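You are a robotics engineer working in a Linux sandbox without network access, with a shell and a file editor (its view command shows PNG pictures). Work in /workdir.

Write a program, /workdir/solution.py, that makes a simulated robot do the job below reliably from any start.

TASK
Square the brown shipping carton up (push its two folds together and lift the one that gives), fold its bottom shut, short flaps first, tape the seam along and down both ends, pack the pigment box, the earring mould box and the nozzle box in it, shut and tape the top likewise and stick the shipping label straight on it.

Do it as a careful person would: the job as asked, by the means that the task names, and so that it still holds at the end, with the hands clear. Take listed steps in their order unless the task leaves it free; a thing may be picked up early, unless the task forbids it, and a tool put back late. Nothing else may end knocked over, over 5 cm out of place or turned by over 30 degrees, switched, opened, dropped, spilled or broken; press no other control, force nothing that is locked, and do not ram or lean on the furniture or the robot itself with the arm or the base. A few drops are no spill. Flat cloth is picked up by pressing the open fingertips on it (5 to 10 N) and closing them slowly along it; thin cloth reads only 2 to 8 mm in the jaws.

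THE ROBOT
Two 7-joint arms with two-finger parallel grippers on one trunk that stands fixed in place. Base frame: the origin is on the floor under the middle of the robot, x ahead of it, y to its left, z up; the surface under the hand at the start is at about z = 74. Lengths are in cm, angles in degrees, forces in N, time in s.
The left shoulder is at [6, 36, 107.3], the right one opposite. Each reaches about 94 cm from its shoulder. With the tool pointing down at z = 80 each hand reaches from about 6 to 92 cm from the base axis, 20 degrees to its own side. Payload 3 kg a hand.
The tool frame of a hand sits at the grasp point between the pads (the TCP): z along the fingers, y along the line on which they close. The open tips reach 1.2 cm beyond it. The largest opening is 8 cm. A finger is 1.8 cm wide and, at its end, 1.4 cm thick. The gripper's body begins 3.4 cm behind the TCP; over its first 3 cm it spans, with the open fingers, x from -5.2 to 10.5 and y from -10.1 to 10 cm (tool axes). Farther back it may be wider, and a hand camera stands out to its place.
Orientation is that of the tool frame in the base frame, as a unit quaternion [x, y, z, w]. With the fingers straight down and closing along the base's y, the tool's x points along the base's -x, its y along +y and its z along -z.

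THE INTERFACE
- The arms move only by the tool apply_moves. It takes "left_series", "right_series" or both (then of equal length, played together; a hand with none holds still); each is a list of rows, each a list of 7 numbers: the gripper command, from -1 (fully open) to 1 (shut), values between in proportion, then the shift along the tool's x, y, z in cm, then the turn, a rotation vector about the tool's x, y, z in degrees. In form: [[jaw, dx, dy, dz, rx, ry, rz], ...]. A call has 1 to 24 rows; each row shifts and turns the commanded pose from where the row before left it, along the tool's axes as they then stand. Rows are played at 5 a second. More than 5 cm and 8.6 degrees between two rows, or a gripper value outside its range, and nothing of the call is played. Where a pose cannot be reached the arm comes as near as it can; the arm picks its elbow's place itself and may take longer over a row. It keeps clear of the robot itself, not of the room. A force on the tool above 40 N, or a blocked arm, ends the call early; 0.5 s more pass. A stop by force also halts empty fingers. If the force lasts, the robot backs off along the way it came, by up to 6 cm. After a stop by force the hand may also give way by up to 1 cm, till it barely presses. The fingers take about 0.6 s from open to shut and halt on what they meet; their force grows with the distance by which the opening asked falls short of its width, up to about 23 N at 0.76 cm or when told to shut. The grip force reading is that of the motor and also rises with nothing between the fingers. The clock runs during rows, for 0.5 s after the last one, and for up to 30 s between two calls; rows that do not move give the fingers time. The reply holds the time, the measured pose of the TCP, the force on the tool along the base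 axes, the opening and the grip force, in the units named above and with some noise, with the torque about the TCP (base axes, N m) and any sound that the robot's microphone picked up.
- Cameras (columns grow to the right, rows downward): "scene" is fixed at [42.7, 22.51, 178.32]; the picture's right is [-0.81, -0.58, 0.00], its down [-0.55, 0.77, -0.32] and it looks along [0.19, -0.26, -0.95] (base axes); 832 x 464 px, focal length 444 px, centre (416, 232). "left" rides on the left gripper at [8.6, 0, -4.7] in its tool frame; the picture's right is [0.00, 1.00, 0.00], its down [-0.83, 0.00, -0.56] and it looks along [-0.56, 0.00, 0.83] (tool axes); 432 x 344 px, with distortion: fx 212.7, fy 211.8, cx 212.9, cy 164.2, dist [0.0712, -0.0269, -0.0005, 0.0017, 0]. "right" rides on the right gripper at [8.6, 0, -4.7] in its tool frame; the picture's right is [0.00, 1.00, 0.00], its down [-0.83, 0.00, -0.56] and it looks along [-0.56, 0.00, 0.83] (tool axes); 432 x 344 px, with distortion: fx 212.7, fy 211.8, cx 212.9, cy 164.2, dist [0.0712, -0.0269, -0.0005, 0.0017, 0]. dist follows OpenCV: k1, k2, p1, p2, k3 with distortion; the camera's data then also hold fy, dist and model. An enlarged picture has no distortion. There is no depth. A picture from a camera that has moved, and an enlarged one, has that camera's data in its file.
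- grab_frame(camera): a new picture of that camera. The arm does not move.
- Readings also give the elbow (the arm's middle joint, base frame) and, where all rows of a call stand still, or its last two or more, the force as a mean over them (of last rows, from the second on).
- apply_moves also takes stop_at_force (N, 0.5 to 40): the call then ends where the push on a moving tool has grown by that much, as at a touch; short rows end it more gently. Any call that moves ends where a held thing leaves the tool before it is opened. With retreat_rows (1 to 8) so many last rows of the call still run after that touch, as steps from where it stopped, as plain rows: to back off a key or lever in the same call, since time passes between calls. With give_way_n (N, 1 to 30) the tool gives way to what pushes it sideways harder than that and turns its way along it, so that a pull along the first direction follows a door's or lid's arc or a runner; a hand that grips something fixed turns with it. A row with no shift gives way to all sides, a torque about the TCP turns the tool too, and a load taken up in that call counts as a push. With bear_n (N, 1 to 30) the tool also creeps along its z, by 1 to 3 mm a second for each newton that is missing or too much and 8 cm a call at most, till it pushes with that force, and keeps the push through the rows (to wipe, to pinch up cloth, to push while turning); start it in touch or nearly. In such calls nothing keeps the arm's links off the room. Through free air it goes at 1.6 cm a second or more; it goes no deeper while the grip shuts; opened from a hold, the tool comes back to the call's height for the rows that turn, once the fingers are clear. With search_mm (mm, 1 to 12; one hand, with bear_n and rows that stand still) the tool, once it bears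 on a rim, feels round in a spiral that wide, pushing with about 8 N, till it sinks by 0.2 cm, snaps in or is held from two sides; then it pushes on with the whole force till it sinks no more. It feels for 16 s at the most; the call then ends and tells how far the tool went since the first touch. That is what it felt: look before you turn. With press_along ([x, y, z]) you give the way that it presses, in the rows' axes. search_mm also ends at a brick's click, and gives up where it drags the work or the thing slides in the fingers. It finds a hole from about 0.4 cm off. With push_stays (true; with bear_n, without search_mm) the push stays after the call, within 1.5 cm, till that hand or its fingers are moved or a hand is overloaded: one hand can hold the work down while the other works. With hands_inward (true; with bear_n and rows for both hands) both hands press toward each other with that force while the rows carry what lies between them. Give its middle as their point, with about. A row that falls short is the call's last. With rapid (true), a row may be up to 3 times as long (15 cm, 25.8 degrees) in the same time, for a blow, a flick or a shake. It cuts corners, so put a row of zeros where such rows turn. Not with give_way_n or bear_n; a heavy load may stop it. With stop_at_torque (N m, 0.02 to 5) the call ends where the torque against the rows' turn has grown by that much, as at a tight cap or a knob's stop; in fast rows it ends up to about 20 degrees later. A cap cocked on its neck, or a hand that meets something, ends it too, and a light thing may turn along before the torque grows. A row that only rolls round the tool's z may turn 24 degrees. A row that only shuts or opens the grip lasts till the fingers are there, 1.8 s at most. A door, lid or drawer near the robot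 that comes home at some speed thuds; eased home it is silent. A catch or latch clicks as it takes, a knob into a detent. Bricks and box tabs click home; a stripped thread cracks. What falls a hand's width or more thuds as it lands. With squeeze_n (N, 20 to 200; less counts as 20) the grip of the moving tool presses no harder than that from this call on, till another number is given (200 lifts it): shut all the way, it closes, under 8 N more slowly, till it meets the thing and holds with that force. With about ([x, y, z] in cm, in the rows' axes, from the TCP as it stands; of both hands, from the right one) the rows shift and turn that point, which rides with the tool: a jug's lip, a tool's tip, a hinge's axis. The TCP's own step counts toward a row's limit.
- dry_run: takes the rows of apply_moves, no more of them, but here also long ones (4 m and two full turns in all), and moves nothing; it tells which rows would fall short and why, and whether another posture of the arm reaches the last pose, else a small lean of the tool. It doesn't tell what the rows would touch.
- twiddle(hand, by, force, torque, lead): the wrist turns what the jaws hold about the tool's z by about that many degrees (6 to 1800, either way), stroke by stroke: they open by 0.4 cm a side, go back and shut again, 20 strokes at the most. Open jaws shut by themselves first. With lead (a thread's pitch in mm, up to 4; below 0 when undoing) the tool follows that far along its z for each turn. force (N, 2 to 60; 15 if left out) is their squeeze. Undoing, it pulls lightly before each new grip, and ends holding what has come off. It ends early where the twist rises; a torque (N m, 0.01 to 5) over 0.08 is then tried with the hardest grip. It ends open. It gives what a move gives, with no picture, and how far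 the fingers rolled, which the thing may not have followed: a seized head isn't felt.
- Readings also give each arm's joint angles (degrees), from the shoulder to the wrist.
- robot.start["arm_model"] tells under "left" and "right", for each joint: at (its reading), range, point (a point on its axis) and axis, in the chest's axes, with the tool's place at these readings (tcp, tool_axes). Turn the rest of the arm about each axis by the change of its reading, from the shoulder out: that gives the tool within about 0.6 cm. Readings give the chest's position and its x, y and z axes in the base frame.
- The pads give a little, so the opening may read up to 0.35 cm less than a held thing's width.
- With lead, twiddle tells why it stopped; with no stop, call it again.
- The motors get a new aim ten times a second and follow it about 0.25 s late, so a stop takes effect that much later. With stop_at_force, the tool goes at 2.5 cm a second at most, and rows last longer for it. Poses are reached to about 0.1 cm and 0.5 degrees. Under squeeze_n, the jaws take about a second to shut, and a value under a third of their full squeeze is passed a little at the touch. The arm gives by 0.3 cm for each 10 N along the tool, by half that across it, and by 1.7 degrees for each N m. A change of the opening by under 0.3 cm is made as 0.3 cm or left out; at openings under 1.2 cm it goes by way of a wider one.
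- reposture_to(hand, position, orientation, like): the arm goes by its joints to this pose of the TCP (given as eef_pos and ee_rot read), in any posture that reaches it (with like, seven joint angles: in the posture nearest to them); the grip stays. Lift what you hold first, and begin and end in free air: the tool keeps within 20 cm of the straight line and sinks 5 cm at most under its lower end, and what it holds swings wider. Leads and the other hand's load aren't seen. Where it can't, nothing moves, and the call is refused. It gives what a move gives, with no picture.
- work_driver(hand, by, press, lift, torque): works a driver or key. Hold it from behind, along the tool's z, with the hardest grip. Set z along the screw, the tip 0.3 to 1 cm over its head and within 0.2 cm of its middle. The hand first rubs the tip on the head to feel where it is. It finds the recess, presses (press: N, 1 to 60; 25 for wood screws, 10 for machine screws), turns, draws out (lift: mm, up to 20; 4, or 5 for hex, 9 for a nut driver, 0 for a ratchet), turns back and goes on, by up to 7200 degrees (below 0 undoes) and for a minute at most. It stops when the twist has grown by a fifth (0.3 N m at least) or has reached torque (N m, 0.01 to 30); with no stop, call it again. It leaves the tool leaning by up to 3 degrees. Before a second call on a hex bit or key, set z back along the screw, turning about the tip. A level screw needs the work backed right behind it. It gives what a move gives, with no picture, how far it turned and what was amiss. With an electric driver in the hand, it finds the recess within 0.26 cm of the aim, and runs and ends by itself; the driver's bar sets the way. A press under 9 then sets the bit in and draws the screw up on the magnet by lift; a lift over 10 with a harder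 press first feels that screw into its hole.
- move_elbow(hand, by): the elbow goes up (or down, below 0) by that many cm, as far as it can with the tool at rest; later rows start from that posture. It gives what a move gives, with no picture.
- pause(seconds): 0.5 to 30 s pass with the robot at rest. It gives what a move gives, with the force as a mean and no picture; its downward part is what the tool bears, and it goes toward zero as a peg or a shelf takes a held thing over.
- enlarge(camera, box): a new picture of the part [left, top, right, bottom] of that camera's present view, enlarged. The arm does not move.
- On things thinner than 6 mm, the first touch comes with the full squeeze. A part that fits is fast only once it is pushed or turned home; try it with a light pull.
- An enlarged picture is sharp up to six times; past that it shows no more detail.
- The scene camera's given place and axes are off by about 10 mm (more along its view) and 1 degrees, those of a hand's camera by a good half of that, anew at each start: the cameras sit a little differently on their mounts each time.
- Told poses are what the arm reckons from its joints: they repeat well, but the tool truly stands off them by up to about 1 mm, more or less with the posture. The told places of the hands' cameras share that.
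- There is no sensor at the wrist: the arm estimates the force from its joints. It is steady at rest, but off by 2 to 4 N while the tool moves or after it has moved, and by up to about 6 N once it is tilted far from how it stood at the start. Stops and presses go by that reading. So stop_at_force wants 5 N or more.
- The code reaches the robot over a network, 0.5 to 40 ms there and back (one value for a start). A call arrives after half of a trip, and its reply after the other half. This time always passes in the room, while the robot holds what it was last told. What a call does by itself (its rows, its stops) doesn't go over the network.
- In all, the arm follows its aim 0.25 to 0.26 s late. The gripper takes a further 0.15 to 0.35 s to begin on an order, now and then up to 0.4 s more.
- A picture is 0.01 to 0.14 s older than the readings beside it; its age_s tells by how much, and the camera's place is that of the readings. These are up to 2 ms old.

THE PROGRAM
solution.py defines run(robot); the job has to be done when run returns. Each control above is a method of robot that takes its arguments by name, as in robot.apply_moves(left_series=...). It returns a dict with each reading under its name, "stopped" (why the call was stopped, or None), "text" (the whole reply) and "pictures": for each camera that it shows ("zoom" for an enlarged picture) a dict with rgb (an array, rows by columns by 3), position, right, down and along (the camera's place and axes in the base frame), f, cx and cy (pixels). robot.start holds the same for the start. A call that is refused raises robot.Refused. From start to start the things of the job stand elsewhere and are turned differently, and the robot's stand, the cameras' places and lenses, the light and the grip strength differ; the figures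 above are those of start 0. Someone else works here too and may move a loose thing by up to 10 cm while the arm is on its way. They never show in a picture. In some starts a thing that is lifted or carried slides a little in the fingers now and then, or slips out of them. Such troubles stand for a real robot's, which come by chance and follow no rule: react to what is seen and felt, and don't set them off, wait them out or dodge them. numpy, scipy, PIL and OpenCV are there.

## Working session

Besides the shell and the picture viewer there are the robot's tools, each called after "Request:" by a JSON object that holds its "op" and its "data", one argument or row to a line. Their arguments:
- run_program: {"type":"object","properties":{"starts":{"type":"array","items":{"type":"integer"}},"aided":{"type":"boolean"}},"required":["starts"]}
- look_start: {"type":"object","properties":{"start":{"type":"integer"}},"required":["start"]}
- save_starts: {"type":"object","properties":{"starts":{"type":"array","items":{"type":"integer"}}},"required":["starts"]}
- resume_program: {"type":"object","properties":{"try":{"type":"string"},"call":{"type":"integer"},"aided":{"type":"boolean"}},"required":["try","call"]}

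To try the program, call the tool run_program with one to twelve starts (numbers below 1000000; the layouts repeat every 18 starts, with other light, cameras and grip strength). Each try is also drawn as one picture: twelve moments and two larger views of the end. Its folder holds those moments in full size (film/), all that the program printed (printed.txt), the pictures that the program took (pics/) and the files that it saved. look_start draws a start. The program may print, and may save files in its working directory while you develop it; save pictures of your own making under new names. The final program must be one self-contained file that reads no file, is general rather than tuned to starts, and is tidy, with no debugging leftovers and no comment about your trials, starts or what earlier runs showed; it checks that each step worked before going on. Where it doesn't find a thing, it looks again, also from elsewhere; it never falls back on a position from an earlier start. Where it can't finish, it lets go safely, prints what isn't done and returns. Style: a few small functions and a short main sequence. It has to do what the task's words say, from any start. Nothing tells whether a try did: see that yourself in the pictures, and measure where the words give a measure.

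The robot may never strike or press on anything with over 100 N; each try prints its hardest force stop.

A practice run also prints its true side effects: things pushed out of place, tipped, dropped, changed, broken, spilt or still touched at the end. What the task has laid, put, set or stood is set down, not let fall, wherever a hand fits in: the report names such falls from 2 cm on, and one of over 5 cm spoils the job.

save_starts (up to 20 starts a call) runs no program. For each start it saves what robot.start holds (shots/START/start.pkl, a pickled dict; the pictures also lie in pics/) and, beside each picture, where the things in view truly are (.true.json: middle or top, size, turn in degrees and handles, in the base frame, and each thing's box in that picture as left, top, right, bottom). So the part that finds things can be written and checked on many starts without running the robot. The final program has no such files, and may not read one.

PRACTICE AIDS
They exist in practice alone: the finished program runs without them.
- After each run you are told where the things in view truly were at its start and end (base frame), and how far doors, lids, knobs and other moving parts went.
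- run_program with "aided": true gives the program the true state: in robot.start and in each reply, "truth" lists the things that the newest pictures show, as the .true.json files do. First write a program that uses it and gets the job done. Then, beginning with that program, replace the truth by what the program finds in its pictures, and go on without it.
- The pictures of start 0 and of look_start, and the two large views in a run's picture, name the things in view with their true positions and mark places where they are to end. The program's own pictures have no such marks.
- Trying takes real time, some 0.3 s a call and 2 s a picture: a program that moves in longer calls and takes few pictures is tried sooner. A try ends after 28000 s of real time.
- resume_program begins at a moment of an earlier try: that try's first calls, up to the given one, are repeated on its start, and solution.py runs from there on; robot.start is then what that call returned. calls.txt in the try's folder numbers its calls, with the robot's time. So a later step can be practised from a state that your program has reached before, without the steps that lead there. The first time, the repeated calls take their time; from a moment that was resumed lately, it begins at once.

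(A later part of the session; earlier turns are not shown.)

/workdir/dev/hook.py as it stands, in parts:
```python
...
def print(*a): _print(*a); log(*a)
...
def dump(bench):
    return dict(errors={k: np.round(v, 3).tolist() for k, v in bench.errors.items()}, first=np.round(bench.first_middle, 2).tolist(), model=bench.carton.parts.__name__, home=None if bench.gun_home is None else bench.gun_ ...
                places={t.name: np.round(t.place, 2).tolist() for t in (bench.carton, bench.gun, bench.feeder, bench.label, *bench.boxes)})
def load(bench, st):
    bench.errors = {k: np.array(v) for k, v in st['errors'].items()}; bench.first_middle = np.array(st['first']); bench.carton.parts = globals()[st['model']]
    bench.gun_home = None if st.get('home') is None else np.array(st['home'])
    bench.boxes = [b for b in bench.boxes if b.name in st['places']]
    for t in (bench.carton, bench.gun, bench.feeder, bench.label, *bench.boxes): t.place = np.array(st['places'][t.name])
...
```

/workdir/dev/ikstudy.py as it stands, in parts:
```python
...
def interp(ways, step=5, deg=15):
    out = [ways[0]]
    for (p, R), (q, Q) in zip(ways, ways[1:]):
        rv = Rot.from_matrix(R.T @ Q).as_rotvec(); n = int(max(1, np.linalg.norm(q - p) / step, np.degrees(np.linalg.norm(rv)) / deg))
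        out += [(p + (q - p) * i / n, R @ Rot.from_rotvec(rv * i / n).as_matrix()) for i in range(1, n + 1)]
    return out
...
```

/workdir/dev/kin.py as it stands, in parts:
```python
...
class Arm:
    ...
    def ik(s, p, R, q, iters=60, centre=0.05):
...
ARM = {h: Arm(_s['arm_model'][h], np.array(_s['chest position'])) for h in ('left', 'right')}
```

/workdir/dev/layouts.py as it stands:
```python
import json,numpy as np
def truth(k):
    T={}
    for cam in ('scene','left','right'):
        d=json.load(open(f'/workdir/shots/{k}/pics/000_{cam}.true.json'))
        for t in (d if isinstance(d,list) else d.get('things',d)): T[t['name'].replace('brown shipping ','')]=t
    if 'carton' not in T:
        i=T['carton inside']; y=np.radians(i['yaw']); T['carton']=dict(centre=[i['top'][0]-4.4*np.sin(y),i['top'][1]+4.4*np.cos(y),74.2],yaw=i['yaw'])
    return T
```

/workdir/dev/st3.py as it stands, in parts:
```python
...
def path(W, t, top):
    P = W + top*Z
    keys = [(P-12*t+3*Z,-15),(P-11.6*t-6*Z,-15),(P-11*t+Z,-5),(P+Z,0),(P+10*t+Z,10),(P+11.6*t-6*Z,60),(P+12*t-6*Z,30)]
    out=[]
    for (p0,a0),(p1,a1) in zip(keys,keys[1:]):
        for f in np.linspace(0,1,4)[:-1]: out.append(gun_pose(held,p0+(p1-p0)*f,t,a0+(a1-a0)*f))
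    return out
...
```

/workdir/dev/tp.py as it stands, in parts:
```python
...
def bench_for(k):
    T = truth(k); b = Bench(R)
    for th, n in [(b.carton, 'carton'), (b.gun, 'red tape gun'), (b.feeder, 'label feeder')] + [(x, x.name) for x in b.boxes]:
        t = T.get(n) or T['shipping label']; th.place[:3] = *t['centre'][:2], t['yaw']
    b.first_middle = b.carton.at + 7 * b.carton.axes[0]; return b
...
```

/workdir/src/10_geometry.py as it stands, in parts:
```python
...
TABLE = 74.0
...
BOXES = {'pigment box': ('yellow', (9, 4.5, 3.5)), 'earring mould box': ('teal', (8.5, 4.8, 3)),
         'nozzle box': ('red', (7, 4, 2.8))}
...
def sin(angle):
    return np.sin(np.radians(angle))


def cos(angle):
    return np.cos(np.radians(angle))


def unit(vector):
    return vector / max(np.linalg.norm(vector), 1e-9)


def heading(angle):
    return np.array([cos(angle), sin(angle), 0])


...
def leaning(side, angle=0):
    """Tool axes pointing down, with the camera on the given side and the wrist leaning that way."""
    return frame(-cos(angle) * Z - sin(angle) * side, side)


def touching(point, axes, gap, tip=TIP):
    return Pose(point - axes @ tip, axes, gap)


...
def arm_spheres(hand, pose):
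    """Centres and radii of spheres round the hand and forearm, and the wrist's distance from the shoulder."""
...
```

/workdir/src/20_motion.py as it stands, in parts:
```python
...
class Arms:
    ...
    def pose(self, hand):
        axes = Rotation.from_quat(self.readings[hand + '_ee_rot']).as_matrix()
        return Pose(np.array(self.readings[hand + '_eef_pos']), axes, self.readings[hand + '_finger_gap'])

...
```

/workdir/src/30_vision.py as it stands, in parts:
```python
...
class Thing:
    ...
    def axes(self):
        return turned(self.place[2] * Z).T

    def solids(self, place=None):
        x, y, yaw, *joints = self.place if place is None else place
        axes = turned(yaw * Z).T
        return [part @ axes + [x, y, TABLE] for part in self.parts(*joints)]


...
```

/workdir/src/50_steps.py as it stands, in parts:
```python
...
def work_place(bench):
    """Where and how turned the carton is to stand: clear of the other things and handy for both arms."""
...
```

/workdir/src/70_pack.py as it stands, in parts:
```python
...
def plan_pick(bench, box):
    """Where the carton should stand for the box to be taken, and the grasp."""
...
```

```bash
cd /workdir && cut -c1-200 runs/071_start4/log.txt
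```

```text
== 8 tape the bottom call 159 t 265
  L1 tape gu q1.00 [68 18 -4] err  
  L2 tape gu q0.98 [68 18 -4] err [-0.08  0.11  0.17] 
   . 170 rise:230 r[ 1  0 -4]
  L3 grip q0.70 roller [-17.36  -3.28   5.46] true [-17.32  -3.35   5.53]
     roller 176 [14.11 -0.22  8.24] F [-1.6 -1.1 -5. ]
  L4 carton q0.75 [ 60 -17  20  90  51  75  51  74] err [ 0.19 -0.13 -0.37] BBF=50 BW=91 FBF=50 LBF=88 LW=89 RBF=88 RW=89
     roller 179 [13.68 -0.09 -4.28] F [-1.1  0.1 -3.6]
     roller 180 [13.66 -0.07 -4.23] F [-1.9  0.4 -4. ]
     roller 181 [13.62 -0.05 -4.22] F [-1.1  1.  -4.7]
     roller 182 [11.28 -0.01 -4.2 ] F [ 3.6  0.6 -6.7]
     roller 183 [11.32 -0.11 -0.91] F [ 4.7 -0.9 -7.2]
     roller 184 [6.09 0.04 1.22] F [2.2 0.5 6.5]
     roller 185 [6.04 0.15 1.23] F [1.9 1.1 8.2]
     roller 186 [6.02 0.09 1.23] F [-1.   0.7  8.1]
   . 187 lay_tape:914 l[-3  2 27] r[-1  0  6]
     roller 187 [ 5.99 -0.05  1.22] F [-0.7  0.7  5.5]
   . 188 lay_tape:915  heard: rip, rip, rip, rip
     roller 188 [-5.76  0.07  1.07] F [0.5 0.6 4.4]
     roller 189 [-9.68  0.18  1.03] F [0.  1.3 3.2]
     roller 190 [-12.5    0.19  -1.43] F [-1.8  0.4 -3.6]
     roller 191 [-11.63   0.18  -1.78] F [-12.6   1.2  -2.1]
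     roller 192 [-11.58   0.2   -5.4 ] F [-7.7  0.1 -0.6]
     roller 193 [-11.63   0.17  -5.43] F [-7.6  1.2 -5.7]
     roller 194 [-11.58   0.15  -5.42] F [-7.1 -0.  -5.2]
   . 195 lay_tape:923  heard: snap
     roller 195 [-11.62   0.16  -5.44] F [-8.4  0.1 -7. ]
   . 196 lay_tape:925 l[ 0  1 27] r[-2  0 -6]
     roller 196 [-15.98   0.17   0.02] F [-2.1  1.  -6.2]
   . 197 lay_gun_down:858 l[ 0  1 28] r[-2 -1 -6]
   . 198 rise:230 r[-2  1 -6]
   . 199 travel:235 r[-2  0 -5]
   . 200 reposture:241 r[-1 -1 -4]
  L5 carton q0.83 [ 59 -17  20  88  82  84  81  89] err [-0.05 -0.27 -0.34] BBF=90 BW=91 FBF=90 LBF=90 LW=89 RBF=90 RW=89
== 9 put the tape gun back call 210 t 371
  L6 tape gu q1.00 [68 18 -4] err [ 0.23 -0.03  0.02] 
== 10 turn it over call 214 t 378
  L7 carton q0.75 [ 59 -17  20  89  81  86  81  89] err [-0.13 -0.32 -0.03] BBF=90 BW=91 FBF=90 LBF=90 LW=89 RBF=90 RW=89
   . 222 flip:663 l[-4 12  4] r[  2 -10  -1]
   . 223 flip:664 l[-2 13  2] r[ 1 -9 -1]
   . 224 flip:664 l[-5 11  2] r[  2 -10   0]
   . 225 flip:665 l[-4  8  3] r[ 4 -8  0]
  L8 carton q0.91 [ 59 -17  19  90   3   1   0   3] err [ 0.01 -0.2  -0.6 ] BBF=90 BW=91 FBF=90 LBF=90 LW=89 RBF=90 RW=89
== 11 open the long top flaps out call 234 t 414
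  L9 carton q0.92 [ 59 -17  19  90   2   1   0   0] err [ 0.05 -0.08 -0.6 ] BBF=90 BW=91 FBF=90 LBF=90 LW=89 RBF=90 RW=89
   . 240 spread_long_flaps:751 l[1 3 6] r[-3  0  5]
  L10 carton q0.90 [ 59 -17  19  91 -52   1 -52   3] err [ 0.07 -0.01 -0.06] BBF=90 BTF=-53 BW=91 FBF=90 FTF=-54 LBF=90 LW=89 RBF=90 RW=89
== 12 pack the pigment box call 249 t 432
  L11 pigment q1.00 [ 83 -12  79] err [ 0.04 -0.02  0.11] 
   . 258 travel:235  heard: thud stopped in row 6 (right hand): the held thing left the tool; the commanded pose is now the measured one
Trying to pack the pigment box: a move was stopped: stopped in row 6 (right hand): the held thing left the tool; the commanded pose is now the measured one
  L12 carton q0.89 [ 59 -17  19  90 -52   1 -52   2] err [0.09 0.   0.06] BBF=90 BTF=-53 BW=91 FBF=90 FTF=-54 LBF=90 LW=89 RBF=90 RW=89
  L13 carton q0.92 [ 59 -17  19  91 -53   1 -52   2] err [ 0.17 -0.01  0.07] BBF=90 BTF=-53 BW=91 FBF=90 FTF=-54 LBF=90 LW=89 RBF=90 RW=89
  L14 carton q0.93 [ 57 -17  18  90 -52   1 -52   0] err [ 0.15 -0.04 -0.25] BBF=90 BTF=-53 BW=91 FBF=90 FTF=-54 LBF=90 LW=89 RBF=90 RW=89
  L15 pigment q1.00 [ 76 -13 111] err [ 0.04 -0.03 -0.31] 
Trying to pack the pigment box: the pigment box has moved
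  L16 carton q0.92 [ 57 -17  18  90 -53   2 -52   0] err [ 0.14 -0.03 -0.28] BBF=90 BTF=-53 BW=91 FBF=90 FTF=-54 LBF=90 LW=89 RBF=90 RW=89
  L17 carton q0.94 [ 57 -17  18  91 -53   1 -52   1] err [ 0.08 -0.07 -0.21] BBF=90 BTF=-53 BW=91 FBF=90 FTF=-54 LBF=90 LW=89 RBF=90 RW=89
  L18 carton q0.95 [ 57 -24  16  91 -53   2 -52   0] err [ 0.11 -0.04 -0.66] BBF=90 BTF=-53 BW=91 FBF=90 FTF=-53 LBF=90 LW=89 RBF=90 RW=89
  L19 pigment q0.84 [ 76 -13 110] err [ 0.05 -0.11 -0.62] 
  L20 carton q0.85 [ 57 -24  16  92 -52   2 -51   1] err [ 0.05 -0.05 -0.72] BBF=90 BTF=-53 BW=91 FBF=90 FTF=-53 LBF=90 LW=89 RBF=90 RW=89
   . 327 lower_into:992 r[ 0  2 10]
  L21 carton q0.94 [ 57 -24  16  90 -53   2 -53   0] err [ 0.09 -0.04 -0.57] BBF=90 BTF=-53 BW=91 FBF=90 FTF=-54 LBF=90 LW=89 RBF=90 RW=89
== 13 pack the earring mould box call 337 t 588
  L22 earring q0.72 [ 86 -32  -9] err [ 0.21 -0.12  0.11] 
  L23 carton q0.79 [ 57 -24  16  91 -46   1 -52   1] err [-0.08 -0.1  -0.6 ] BBF=90 BTF=-53 BW=91 FBF=90 FTF=-54 LBF=90 LW=89 RBF=90 RW=89
   . 351 lower_into:992 r[-3  1 12]
  L24 carton q0.95 [ 57 -24  16  91 -53   2 -53   0] err [ 0.1  -0.05 -0.6 ] BBF=90 BTF=-53 BW=91 FBF=90 FTF=-54 LBF=90 LW=89 RBF=90 RW=89
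== 14 pack the nozzle box call 361 t 627
  L25 nozzle  q0.89 [79 -2 11] err [ 0.2  -0.04 -0.36] 
  L26 carton q0.80 [ 57 -24  16  91 -47   7 -51   1] err [-0.08 -0.08 -0.55] BBF=90 BTF=-53 BW=91 FBF=90 FTF=-54 LBF=90 LW=89 RBF=90 RW=89
   . 375 lower_into:992 r[-2  0  7]
  L27 carton q0.93 [ 57 -24  16  91 -53   2 -52   0] err [ 0.12 -0.04 -0.66] BBF=90 BTF=-53 BW=91 FBF=90 FTF=-54 LBF=90 LW=89 RBF=90 RW=89
== 15 bring the carton back call 385 t 665
  L28 carton q0.94 [ 57 -24  16  91 -53   2 -53   0] err [ 0.09 -0.08 -0.78] BBF=90 BTF=-53 BW=91 FBF=90 FTF=-54 LBF=90 LW=89 RBF=90 RW=89
  L29 carton q0.91 [ 59 -16  20  91 -52   1 -52   3] err [ 0.11 -0.05  0.05] BBF=90 BTF=-53 BW=91 FBF=90 FTF=-54 LBF=90 LW=89 RBF=90 RW=89
== 16 fold the far top flap call 400 t 691
  L30 carton q0.91 [ 59 -16  20  91 -55   1 -52   2] err [ 0.23  0.02 -0.04] BBF=90 BTF=-53 BW=91 FBF=90 FTF=-54 LBF=90 LW=89 RBF=90 RW=89
   . 406 fold_short_flap:773 r[-1  1  5]
  L31 carton q0.95 [ 59 -16  20  91 -52  62 -52   3] err [-0.02 -0.04 -0.88] BBF=90 BTF=-53 BW=91 FBF=90 FTF=-54 LBF=90 LW=89 RBF=90 RTF=65 RW=89
== 17 fold the near top flap call 416 t 719
  L32 carton q0.96 [ 59 -16  20  91 -53  63 -52   2] err [ 0.05 -0.07 -0.96] BBF=90 BTF=-53 BW=91 FBF=90 FTF=-54 LBF=90 LW=89 RBF=90 RTF=65 RW=89
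   . 422 fold_short_flap:773 r[-1  0  6]
   . 423 fold_short_flap:774 r[3 2 3]
  L33 carton q0.96 [ 59 -17  20  91 -52  64 -52  67] err [ 0.03 -0.01 -0.98] BBF=90 BTF=-53 BW=91 FBF=90 FTF=-54 LBF=90 LTF=63 LW=89 RBF=90 RTF=65 RW=89
== 18 fold the long top flaps call 432 t 748
  L34 carton q0.83 [ 59 -17  21  91 -53  61 -53  64] err [-0.   -0.07 -0.46] BBF=90 BTF=-53 BW=91 FBF=90 FTF=-54 LBF=90 LTF=63 LW=89 RBF=90 RTF=65 RW=89
   . 440 push:797 l[0 6 4]
   . 441 fold_long_flaps:808 l[2 2 6]
   . 442 push:797 l[1 6 7] left hand out of reach, approached as far as the arm can: row 4 (row 4: joint 6, 7 at its end (1 is at the shoulder); short by 0.7 cm and 4.0 degrees)
Trying to fold the long top flaps: a hand could not get where it had to
   . 443 <lambda>:1079 l[3 3 3]
   . 444 rise:230  left hand out of reach, approached as far as the arm can: row 1 (row 1: joint 6, 7 at its end (1 is at the shoulder); short by 1.1 cm and 0.0 degrees)
While backing off: the left hand does not come free
   . 445 rise:230  left hand out of reach, approached as far as the arm can: row 1 (row 1: joint 5, 6, 7 at its end (1 is at the shoulder); short by 1.2 cm and 1.0 degrees)
Trying to fold the long top flaps: the left hand does not come free
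   . 447 rise:230  left hand out of reach, approached as far as the arm can: row 1 (row 1: joint 5, 6, 7 at its end (1 is at the shoulder); short by 2.4 cm and 0.0 degrees)
While backing off: the left hand does not come free
   . 448 rise:230  left hand out of reach, approached as far as the arm can: row 1 (row 1: joint 5, 6, 7 at its end (1 is at the shoulder); short by 3.7 cm and 0.0 degrees)
Trying to fold the long top flaps: the left hand does not come free
   . 450 rise:230  left hand out of reach, approached as far as the arm can: row 1 (row 1: joint 5, 6, 7 at its end (1 is at the shoulder); short by 3.2 cm and 0.0 degrees)
  L35 carton q0.94 [ 59 -18  19  91 -50  62  24  64] err [ 0.2  -0.25 -0.13] BBF=90 BTF=-53 BW=91 FBF=90 FTF=24 LBF=90 LTF=85 LW=89 RBF=90 RTF=81 RW=89
  L36 carton q0.83 [ 59 -17  19  91 -54  61  25  62] err [ 0.05 -0.01 -0.07] BBF=90 BTF=-53 BW=91 FBF=90 FTF=24 LBF=90 LTF=85 LW=89 RBF=90 RTF=81 RW=89
   . 465 push:797 l[-2  5 10]
   . 466 fold_long_flaps:810 l[0 6 8] r[  2 -13  10]
   . 467 push:797  stopped in row 16 (right hand): the force on the tool passed its limit at 57 N (the readings are from after the stop); the commanded pose is now the measured one
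Trying to fold the long top flaps: a move was stopped: stopped in row 16 (right hand): the force on the tool passed its limit at 57 N (the readings are from after the stop); the commanded pose is now 
FAILED fold the long top flaps
```

View /workdir/runs/071_start4/film.png

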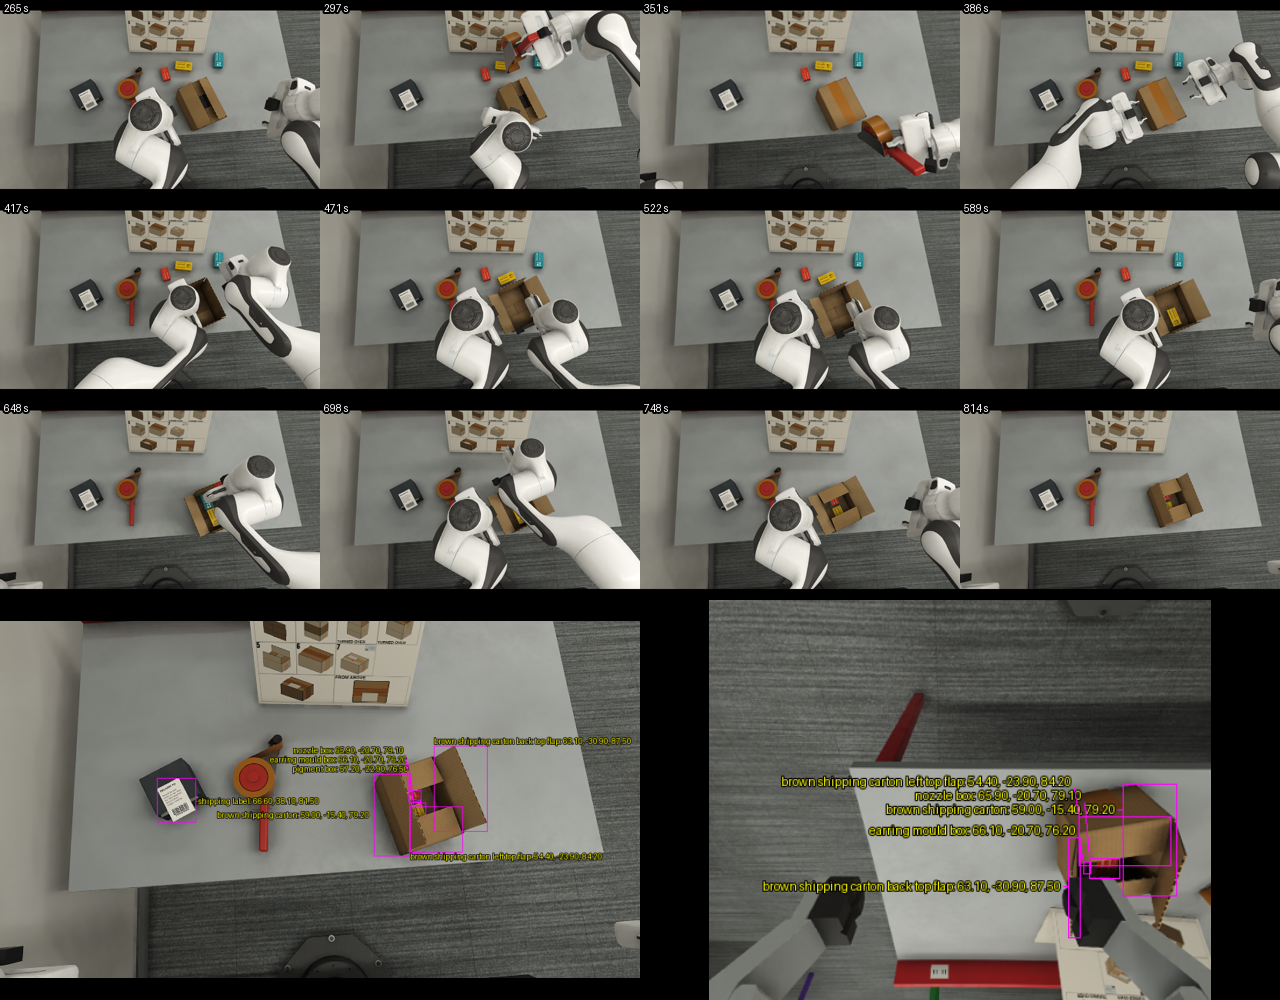

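```bash
cd /workdir && awk '$1>=428 && $1<=468' runs/071_start4/joints.txt; echo; grep -n "push\|fold_long" runs/067_start4/joints.txt; python3 - <<'E'
import pickle,glob
d=pickle.load(open(sorted(glob.glob('shots/*/start.pkl'))[0],'rb'))
for h in ('left','right'): print(h,[j['range'] for j in (d['arm_model'][h]['joints'] if 'joints' in d['arm_model'][h] else d['arm_model'][h])])
E
sed -n 1,60p dev/kin.py
```

```text
428 reposture:241 17 -4 17 120 8 54 -35 | 13 -21 -14 136 5 60 -69 |
429 reposture:241 17 -4 17 120 8 54 -35 | 20 -22 -21 136 2 59 -66 |
433 travel:235 20 8 13 127 88 25 -115 | 30 10 -14 121 10 50 -100 |
437 fold_long_flaps:803 23 30 13 115 110 21 -140 | 30 10 -14 120 10 50 -100 |
438 fold_long_flaps:805 23 30 13 115 110 21 -140 | 29 16 -13 123 12 41 -103 |
439 fold_long_flaps:806 23 30 13 115 110 21 -140 | 29 23 -12 123 17 34 -107 |
440 push:797 -5 67 68 85 112 -22 -175 | 29 23 -13 123 17 34 -107 |
441 fold_long_flaps:808 -5 67 68 85 112 -22 -175 | 5 24 -19 102 46 91 -140 |
442 push:797 14 63 42 60 157 -32 -208 | 5 24 -19 102 46 91 -140 |
443 <lambda>:1079 11 60 43 65 157 -31 -207 | 3 24 -19 99 45 93 -139 |
444 rise:230 10 58 44 66 157 -33 -206 | 3 23 -19 99 45 94 -138 |
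445 rise:230 11 54 41 67 164 -32 -209 | 3 23 -19 99 45 94 -138 |
446 <lambda>:1079 9 51 42 71 164 -32 -208 | 2 24 -19 96 44 97 -138 |
447 rise:230 8 50 43 71 164 -32 -208 | 2 23 -19 95 44 97 -137 |
448 rise:230 8 50 43 71 164 -32 -208 | 2 23 -19 95 44 97 -137 |
449 <lambda>:1079 6 47 44 75 164 -32 -208 | 0 24 -20 92 44 100 -137 |
450 rise:230 6 47 44 75 164 -32 -208 | 0 24 -19 92 44 100 -137 |
451 reposture:241 -31 -46 0 157 0 68 -31 | 0 24 -19 92 44 100 -137 |
452 reposture:241 -31 -46 0 157 0 68 -31 | -31 -46 0 157 0 68 -31 |
453 travel:235 5 -4 29 120 9 54 -36 | -2 -20 0 136 11 60 -74 |
454 reposture:241 16 -4 19 120 8 54 -35 | -2 -20 0 136 11 60 -74 |
455 reposture:241 16 -4 19 120 8 54 -35 | 20 -22 -21 136 2 59 -67 |
459 travel:235 15 11 23 118 73 22 -98 | 29 10 -15 120 10 50 -100 |
463 fold_long_flaps:803 19 32 23 108 93 14 -124 | 29 10 -15 120 10 50 -100 |
464 fold_long_flaps:808 19 32 23 108 93 14 -124 | 5 23 -20 102 46 91 -139 |
465 push:797 44 42 -2 96 48 20 -70 | 5 23 -20 103 46 91 -140 |
466 fold_long_flaps:810 44 42 -2 96 48 20 -70 | 6 33 -16 108 52 78 -148 |
467 push:797 44 42 -2 96 48 20 -70 | 16 21 -14 120 50 62 -139 |
468 <lambda>:1079 44 38 -2 99 47 21 -70 | 15 20 -14 119 49 65 -138 |

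50:143 fold_long_flaps:798 20 22 16 119 100 20 -127 | 31 5 -16 115 7 59 -98 |
51:144 fold_long_flaps:800 20 22 16 119 100 20 -127 | 30 10 -14 120 10 50 -102 |
52:145 fold_long_flaps:801 20 22 16 119 100 20 -127 | 29 16 -13 122 13 42 -104 |
53:146 push:792 -3 40 52 111 42 -2 -83 | 29 16 -13 122 13 42 -104 |
54:147 fold_long_flaps:803 -3 40 52 111 42 -2 -83 | 8 21 -23 97 46 98 -135 |
55:148 push:792 30 33 12 102 24 19 -51 | 8 20 -23 97 46 98 -135 |
56:149 fold_long_flaps:805 30 33 12 102 24 19 -51 | 11 28 -20 107 51 84 -145 |
57:150 push:792 30 33 12 102 23 19 -51 | 25 14 -16 123 41 57 -129 |
58:152 fold_long_flaps:808 -19 26 63 121 57 4 -93 | 13 18 -21 108 48 88 -137 |
import pickle, numpy as np
from scipy.spatial.transform import Rotation as Rot
_s = pickle.load(open('/workdir/shots/0/start.pkl', 'rb'))
class Arm:
    def __init__(s, model, chest):
        s.at = np.array(model['at']); s.lim = np.array(model['range']); s.pt = np.array(model['point']) + chest
        s.ax = np.array(model['axis']); s.ax /= np.linalg.norm(s.ax, axis=1)[:, None]
        s.tcp = np.array(model['tcp']) + chest; s.R = Rot.from_matrix(np.array(model['tool_axes']).T).as_matrix()
        s.K = [np.array([[0, -a[2], a[1]], [a[2], 0, -a[0]], [-a[1], a[0], 0]]) for a in s.ax]; s.K2 = [k @ k for k in s.K]
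    def fk(s, q):
        R, t = np.eye(3), np.zeros(3); pts, axs = [], []
        for i, d in enumerate(np.radians(q - s.at)):
            pts.append(R @ s.pt[i] + t); axs.append(R @ s.ax[i])
            Q = np.eye(3) + np.sin(d) * s.K[i] + (1 - np.cos(d)) * s.K2[i]
            t = t + R @ (s.pt[i] - Q @ s.pt[i]); R = R @ Q
        return R @ s.tcp + t, R @ s.R, np.array(pts), np.array(axs)
    def ik(s, p, R, q, iters=60, centre=0.05):
        q = np.array(q, float); mid = s.lim.mean(1); half = (s.lim[:, 1] - s.lim[:, 0]) / 2
        for it in range(iters):
            a, A, pts, axs = s.fk(q)
            e = np.r_[(p - a) / 30, Rot.from_matrix(R @ A.T).as_rotvec()]
            if np.linalg.norm(e) < 1e-3 and it > 3: break
            J = np.vstack([np.cross(axs, a - pts).T / 30, axs.T])
            Ji = J.T @ np.linalg.inv(J @ J.T + 1e-3 * np.eye(6))
            n = (q - mid) / half
            dq = Ji @ e + (np.eye(7) - Ji @ J) @ (-centre * n ** 5 * 4)
            q = np.clip(q + np.degrees(dq * min(1, 0.4 / np.abs(dq).max())), s.lim[:, 0] + 1, s.lim[:, 1] - 1)
        return q, np.linalg.norm(e)
    def margin(s, q): return np.minimum(q - s.lim[:, 0], s.lim[:, 1] - q).min()
ARM = {h: Arm(_s['arm_model'][h], np.array(_s['chest position'])) for h in ('left', 'right')}Traceback (most recent call last):
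  File "<stdin>", line 3, in <module>
TypeError: string indices must be integers, not 'str'
```

```bash
cd /workdir && cat dev/tp.py | head -50; python3 - <<'E'
import sys; sys.path.insert(0,'dev')
from kin import *
for h in ARM: print(h, ARM[h].lim.tolist())
E
```

```text
# offline planning check with true places
import sys; sys.path.insert(0, '/workdir')
import solution as S; from solution import *
from layouts import truth
class R: start = {f'{h}_{k}': v for h in HANDS for k, v in (('ee_rot', [0, 1, 0, 0]), ('eef_pos', [0, 0, 0]), ('finger_gap', 8))}
_c = S.choose; last = {}
def ch(options, room, enough=1.0):
    o = _c(options, room, enough); last['room'] = room(o); return o
S.choose = ch
def bench_for(k):
    T = truth(k); b = Bench(R)
    for th, n in [(b.carton, 'carton'), (b.gun, 'red tape gun'), (b.feeder, 'label feeder')] + [(x, x.name) for x in b.boxes]:
        t = T.get(n) or T['shipping label']; th.place[:3] = *t['centre'][:2], t['yaw']
    b.first_middle = b.carton.at + 7 * b.carton.axes[0]; return b
if __name__ == '__main__':
  for k in range(18):
    b = bench_for(k); c = b.carton; along = c.axes[0]; cloud = b.obstacles(); t0 = time.time()
    room = lambda s: margin(cloud, **both([clamp(c.at + s * along + 9.5 * Z, along, LONG / 2 + 1.5, TIPPING[0])] + [folds(c, a, s) for a in (50, 65, 100)]))
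    s = ch((12, 10, 8, 6, 4, 2, 0), room); out = '%2d shift %2d %4.1f first %4.1f' % (k, s, last['room'], margin(cloud, **both([folds(c, 2, 0, 1.9)])))
    W = work_place(b); out += ' W %s %4.1f |' % (np.round(W).astype(int), last['room'])
    c.parts = carton_on_bottom; c.place = np.array([*W, 90, -53, 0, -53, 0])
    for box in list(b.boxes):
        p, h, g = plan_pick(b, box); out += ' %s %s lean %2.0f/%2.0f %4.1f |' % (np.round(p[:2] - c.place[:2]).astype(int), h[0], np.degrees(np.arcsin(-g.axes[2, 0])), np.degrees(np.arcsin(abs(g.axes[2, 1]))), last['room']); c.place[:3] = p; b.boxes.remove(box)
    print(out, np.round(work_place(b)).astype(int), '%.0fs' % (time.time() - t0))
left [[-164.0, 164.0], [-99.0, 99.0], [-164.0, 164.0], [6.0, 174.0], [-164.0, 164.0], [-33.0, 179.0], [-209.0, 119.0]]
right [[-164.0, 164.0], [-99.0, 99.0], [-164.0, 164.0], [6.0, 174.0], [-164.0, 164.0], [-33.0, 179.0], [-209.0, 119.0]]
```

```bash
cd /workdir && cat > dev/tq.py <<'E'
import sys; sys.path.insert(0,'/workdir/dev'); sys.path.insert(0,'/workdir')
from tp import *
from kin import ARM
import pickle, os
if not os.path.exists('dev/W.pkl'): pickle.dump([work_place(bench_for(k)) for k in range(18)], open('dev/W.pkl','wb'))
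WS=pickle.load(open('dev/W.pkl','rb'))
def nat(hand,pose,q=None):
    A=ARM[hand]; q=np.array([0,10,0,120,0,50,-45.]) if q is None else q
    return A.ik(pose.at,pose.axes,q,iters=80)
if __name__=='__main__':
  print([tuple(np.round(w).astype(int).tolist()) for w in WS])
  for lean0,lean1,yaw in ((50,30,0),(35,30,0),(32,32,0),(35,32,-25),(40,35,-35),(45,35,-45),(40,35,45)):
    out=[]
    for W in WS:
        m=999
        for top in (17.15,10.28):
            far=heading(W[2]); o=heading(W[2]+90); r=np.array([*W[:2],TABLE+top])
            for a in (-53,0,50,90):
                ax=leaning(heading(W[2]+90+yaw),np.interp(a,[50,90],[lean0,lean1]))
                p=touching(r+7*o+4.8*(cos(a)*Z-sin(a)*o)+3*far,ax,0)
                c,_,_=arm_spheres('left',p); fore=unit(c[-1]-c[-5])
                m=min(m,np.degrees(np.arccos(-fore@ax[:,2])))
        out.append(int(m))
    print(lean0,lean1,yaw,out)
E
python3 dev/tq.py
```

```text
[(59, -17, 21), (44, -22, 35), (57, -14, 26), (61, -30, 5), (59, -16, 21), (60, -17, 20), (63, -25, 8), (59, -15, 22), (59, -20, 18), (56, -14, 27), (53, -36, 6), (58, -16, 22), (57, -16, 23), (54, -19, 24), (59, -26, 12), (54, -12, 32), (57, -23, 18), (50, -12, 35)]
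50 30 0 [23, 8, 20, 36, 23, 24, 34, 23, 24, 18, 27, 22, 21, 17, 27, 13, 22, 8]
35 30 0 [21, 1, 17, 40, 21, 24, 37, 21, 24, 15, 31, 20, 18, 15, 30, 11, 22, 6]
32 32 0 [22, 0, 17, 42, 22, 25, 39, 22, 26, 16, 34, 21, 19, 16, 31, 11, 24, 6]
35 32 -25 [41, 16, 36, 62, 41, 43, 59, 41, 44, 34, 52, 39, 38, 34, 50, 29, 42, 23]
40 35 -35 [50, 24, 44, 73, 50, 53, 69, 50, 54, 42, 61, 48, 46, 43, 60, 36, 51, 30]
45 35 -45 [59, 32, 52, 87, 59, 62, 82, 58, 64, 50, 73, 57, 55, 51, 71, 44, 62, 38]
40 35 45 [11, 31, 14, 10, 11, 9, 7, 11, 9, 16, 13, 12, 13, 16, 8, 19, 11, 22]
```

```bash
cd /workdir && cat > dev/tf.py <<'E'
import sys; sys.path.insert(0,'/workdir/dev'); sys.path.insert(0,'/workdir')
from tp import *
import pickle
from multiprocessing import Pool
WS=pickle.load(open('dev/W.pkl','rb'))
def one(k):
    b=bench_for(k); c=b.carton; c.parts=carton_on_bottom; c.place=np.array([*WS[k],90,-53,0,-53,0]); out='%2d'%k; t0=time.time()
    for box,floor in zip(list(b.boxes),(.8,.8,3.8)):
        p,h,g=plan_pick(b,box); cs=(box.solids()[0]-g.at)@g.axes; low=max(7.35,floor+cs[:,2].max())
        fall=low-cs.mean(0)[2]-floor-BOXES[box.name][1][2]/2
        out+=' %9s %s %3.0f/%2.0f room %4.1f fall %.1f |'%(np.round(p[:2]-c.place[:2]).astype(int),h[0],np.degrees(np.arcsin(-g.axes[2,0])),np.degrees(np.arcsin(abs(g.axes[2,1]))),last['room'],fall); c.place[:3]=p; b.boxes.remove(box)
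    return out+' %.0fs'%(time.time()-t0)
if __name__=='__main__':
    for o in Pool(4).map(one,range(18)): print(o)
E
nproc; python3 dev/tf.py; awk '$1>=178 && $1<=200' runs/071_start4/joints.txt | awk '{print $1,$2,$3,$4,$5,$6,$7,$8,$9}' | uniq -f2
```

```text
2
 0     [0 0] r  -5/ 8 room  0.9 fall 3.1 |     [0 0] r  20/ 0 room  7.5 fall 2.1 |     [0 0] r  -0/ 0 room  0.7 fall 0.2 | 3s
 1     [0 0] r  20/ 0 room  1.1 fall 1.6 |     [0 0] r  20/ 0 room  1.9 fall 2.1 |     [0 0] r  20/ 0 room  2.0 fall 1.1 | 3s
 2   [-3  0] r  20/ 0 room  1.3 fall 1.6 |     [0 0] r  20/ 0 room  4.2 fall 2.1 |   [-3  0] r  20/ 0 room  0.8 fall 1.1 | 3s
 3     [0 0] r  20/ 0 room  1.6 fall 1.6 |     [0 0] r  -0/ 0 room  1.7 fall 3.0 |     [0 0] r   4/ 9 room  1.5 fall 0.5 | 4s
 4     [0 0] r  20/ 0 room  1.0 fall 1.6 |     [0 0] r  20/ 0 room  1.0 fall 2.1 |     [0 0] l -16/12 room  1.2 fall 1.3 | 4s
 5     [0 0] r  -0/ 0 room  0.9 fall 2.5 |     [0 0] r  20/ 0 room  1.5 fall 2.1 | [  0 -12] r  20/ 0 room  0.8 fall 1.1 | 3s
 6 [  0 -12] r   5/29 room -1.0 fall 3.3 |     [0 0] r -10/ 2 room  0.7 fall 3.6 | [  0 -12] r   0/20 room  1.3 fall 0.9 | 4s
 7     [0 7] r  20/ 0 room  3.6 fall 1.6 |   [-3  0] l  -4/ 9 room  1.1 fall 3.6 |   [-3  0] r  -0/ 0 room  1.5 fall 0.2 | 3s
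 8     [0 0] r  -0/ 0 room  1.6 fall 2.5 |     [0 0] r  -0/ 0 room  2.1 fall 3.0 |     [0 0] r  -0/ 0 room  1.2 fall 0.2 | 2s
 9     [0 0] r  -0/ 0 room  3.9 fall 2.5 |     [0 0] r  -0/ 0 room  1.3 fall 3.0 |     [0 0] r  20/ 0 room  1.1 fall 1.1 | 3s
10     [0 0] r  20/ 0 room  5.0 fall 1.6 |     [0 0] r  -0/ 0 room  6.1 fall 3.0 |     [0 0] r  -0/ 0 room  1.1 fall 0.2 | 3s
11     [0 0] r  20/ 0 room  2.5 fall 1.6 |     [0 0] r  20/ 0 room  3.8 fall 2.1 |     [0 0] l  20/ 0 room  1.8 fall 1.1 | 2s
12     [0 0] r  -0/ 0 room  1.7 fall 2.5 |     [0 7] r  20/ 0 room  3.1 fall 2.1 |   [ 0 -7] r  -0/ 0 room  1.0 fall 0.2 | 3s
13     [0 0] r  20/ 0 room  1.6 fall 1.6 |     [0 0] r  20/ 0 room  5.9 fall 2.1 |   [ 0 -7] r  -0/ 0 room  3.3 fall 0.2 | 2s
14     [0 0] r  -0/ 0 room  0.7 fall 2.5 |     [0 0] r  -0/ 0 room  4.5 fall 3.0 |   [-1 -7] r  12/16 room  1.2 fall 1.2 | 3s
15     [0 0] r  -0/ 0 room  2.2 fall 2.5 |     [0 0] r  20/ 0 room  4.7 fall 2.1 |     [0 0] l  -0/ 0 room  2.1 fall 0.2 | 2s
16     [0 0] r  -0/ 0 room  2.0 fall 2.5 |     [0 0] r  20/ 0 room  2.7 fall 2.1 |   [-1  0] r  20/ 0 room  1.5 fall 1.1 | 2s
17     [0 0] l  20/ 0 room  1.2 fall 1.6 |     [0 0] r  20/ 0 room  2.7 fall 2.1 |     [0 0] r  20/ 0 room  0.7 fall 1.1 | 1s
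179 lay_tape:902 23 6 22 116 -11 44 27
180 lay_tape:904 32 31 19 93 -23 45 37
181 lay_tape:905 32 36 19 94 -27 39 40
185 lay_tape:912 32 35 19 94 -26 40 40
186 lay_tape:913 1 32 42 115 4 8 -41
187 lay_tape:914 2 35 41 115 3 4 -41
191 lay_tape:918 2 35 40 115 3 4 -41
198 rise:230 -5 21 49 112 8 20 -39
199 travel:235 -53 -48 19 157 15 70 -45
200 reposture:241 -31 -46 0 157 0 68 -31
```

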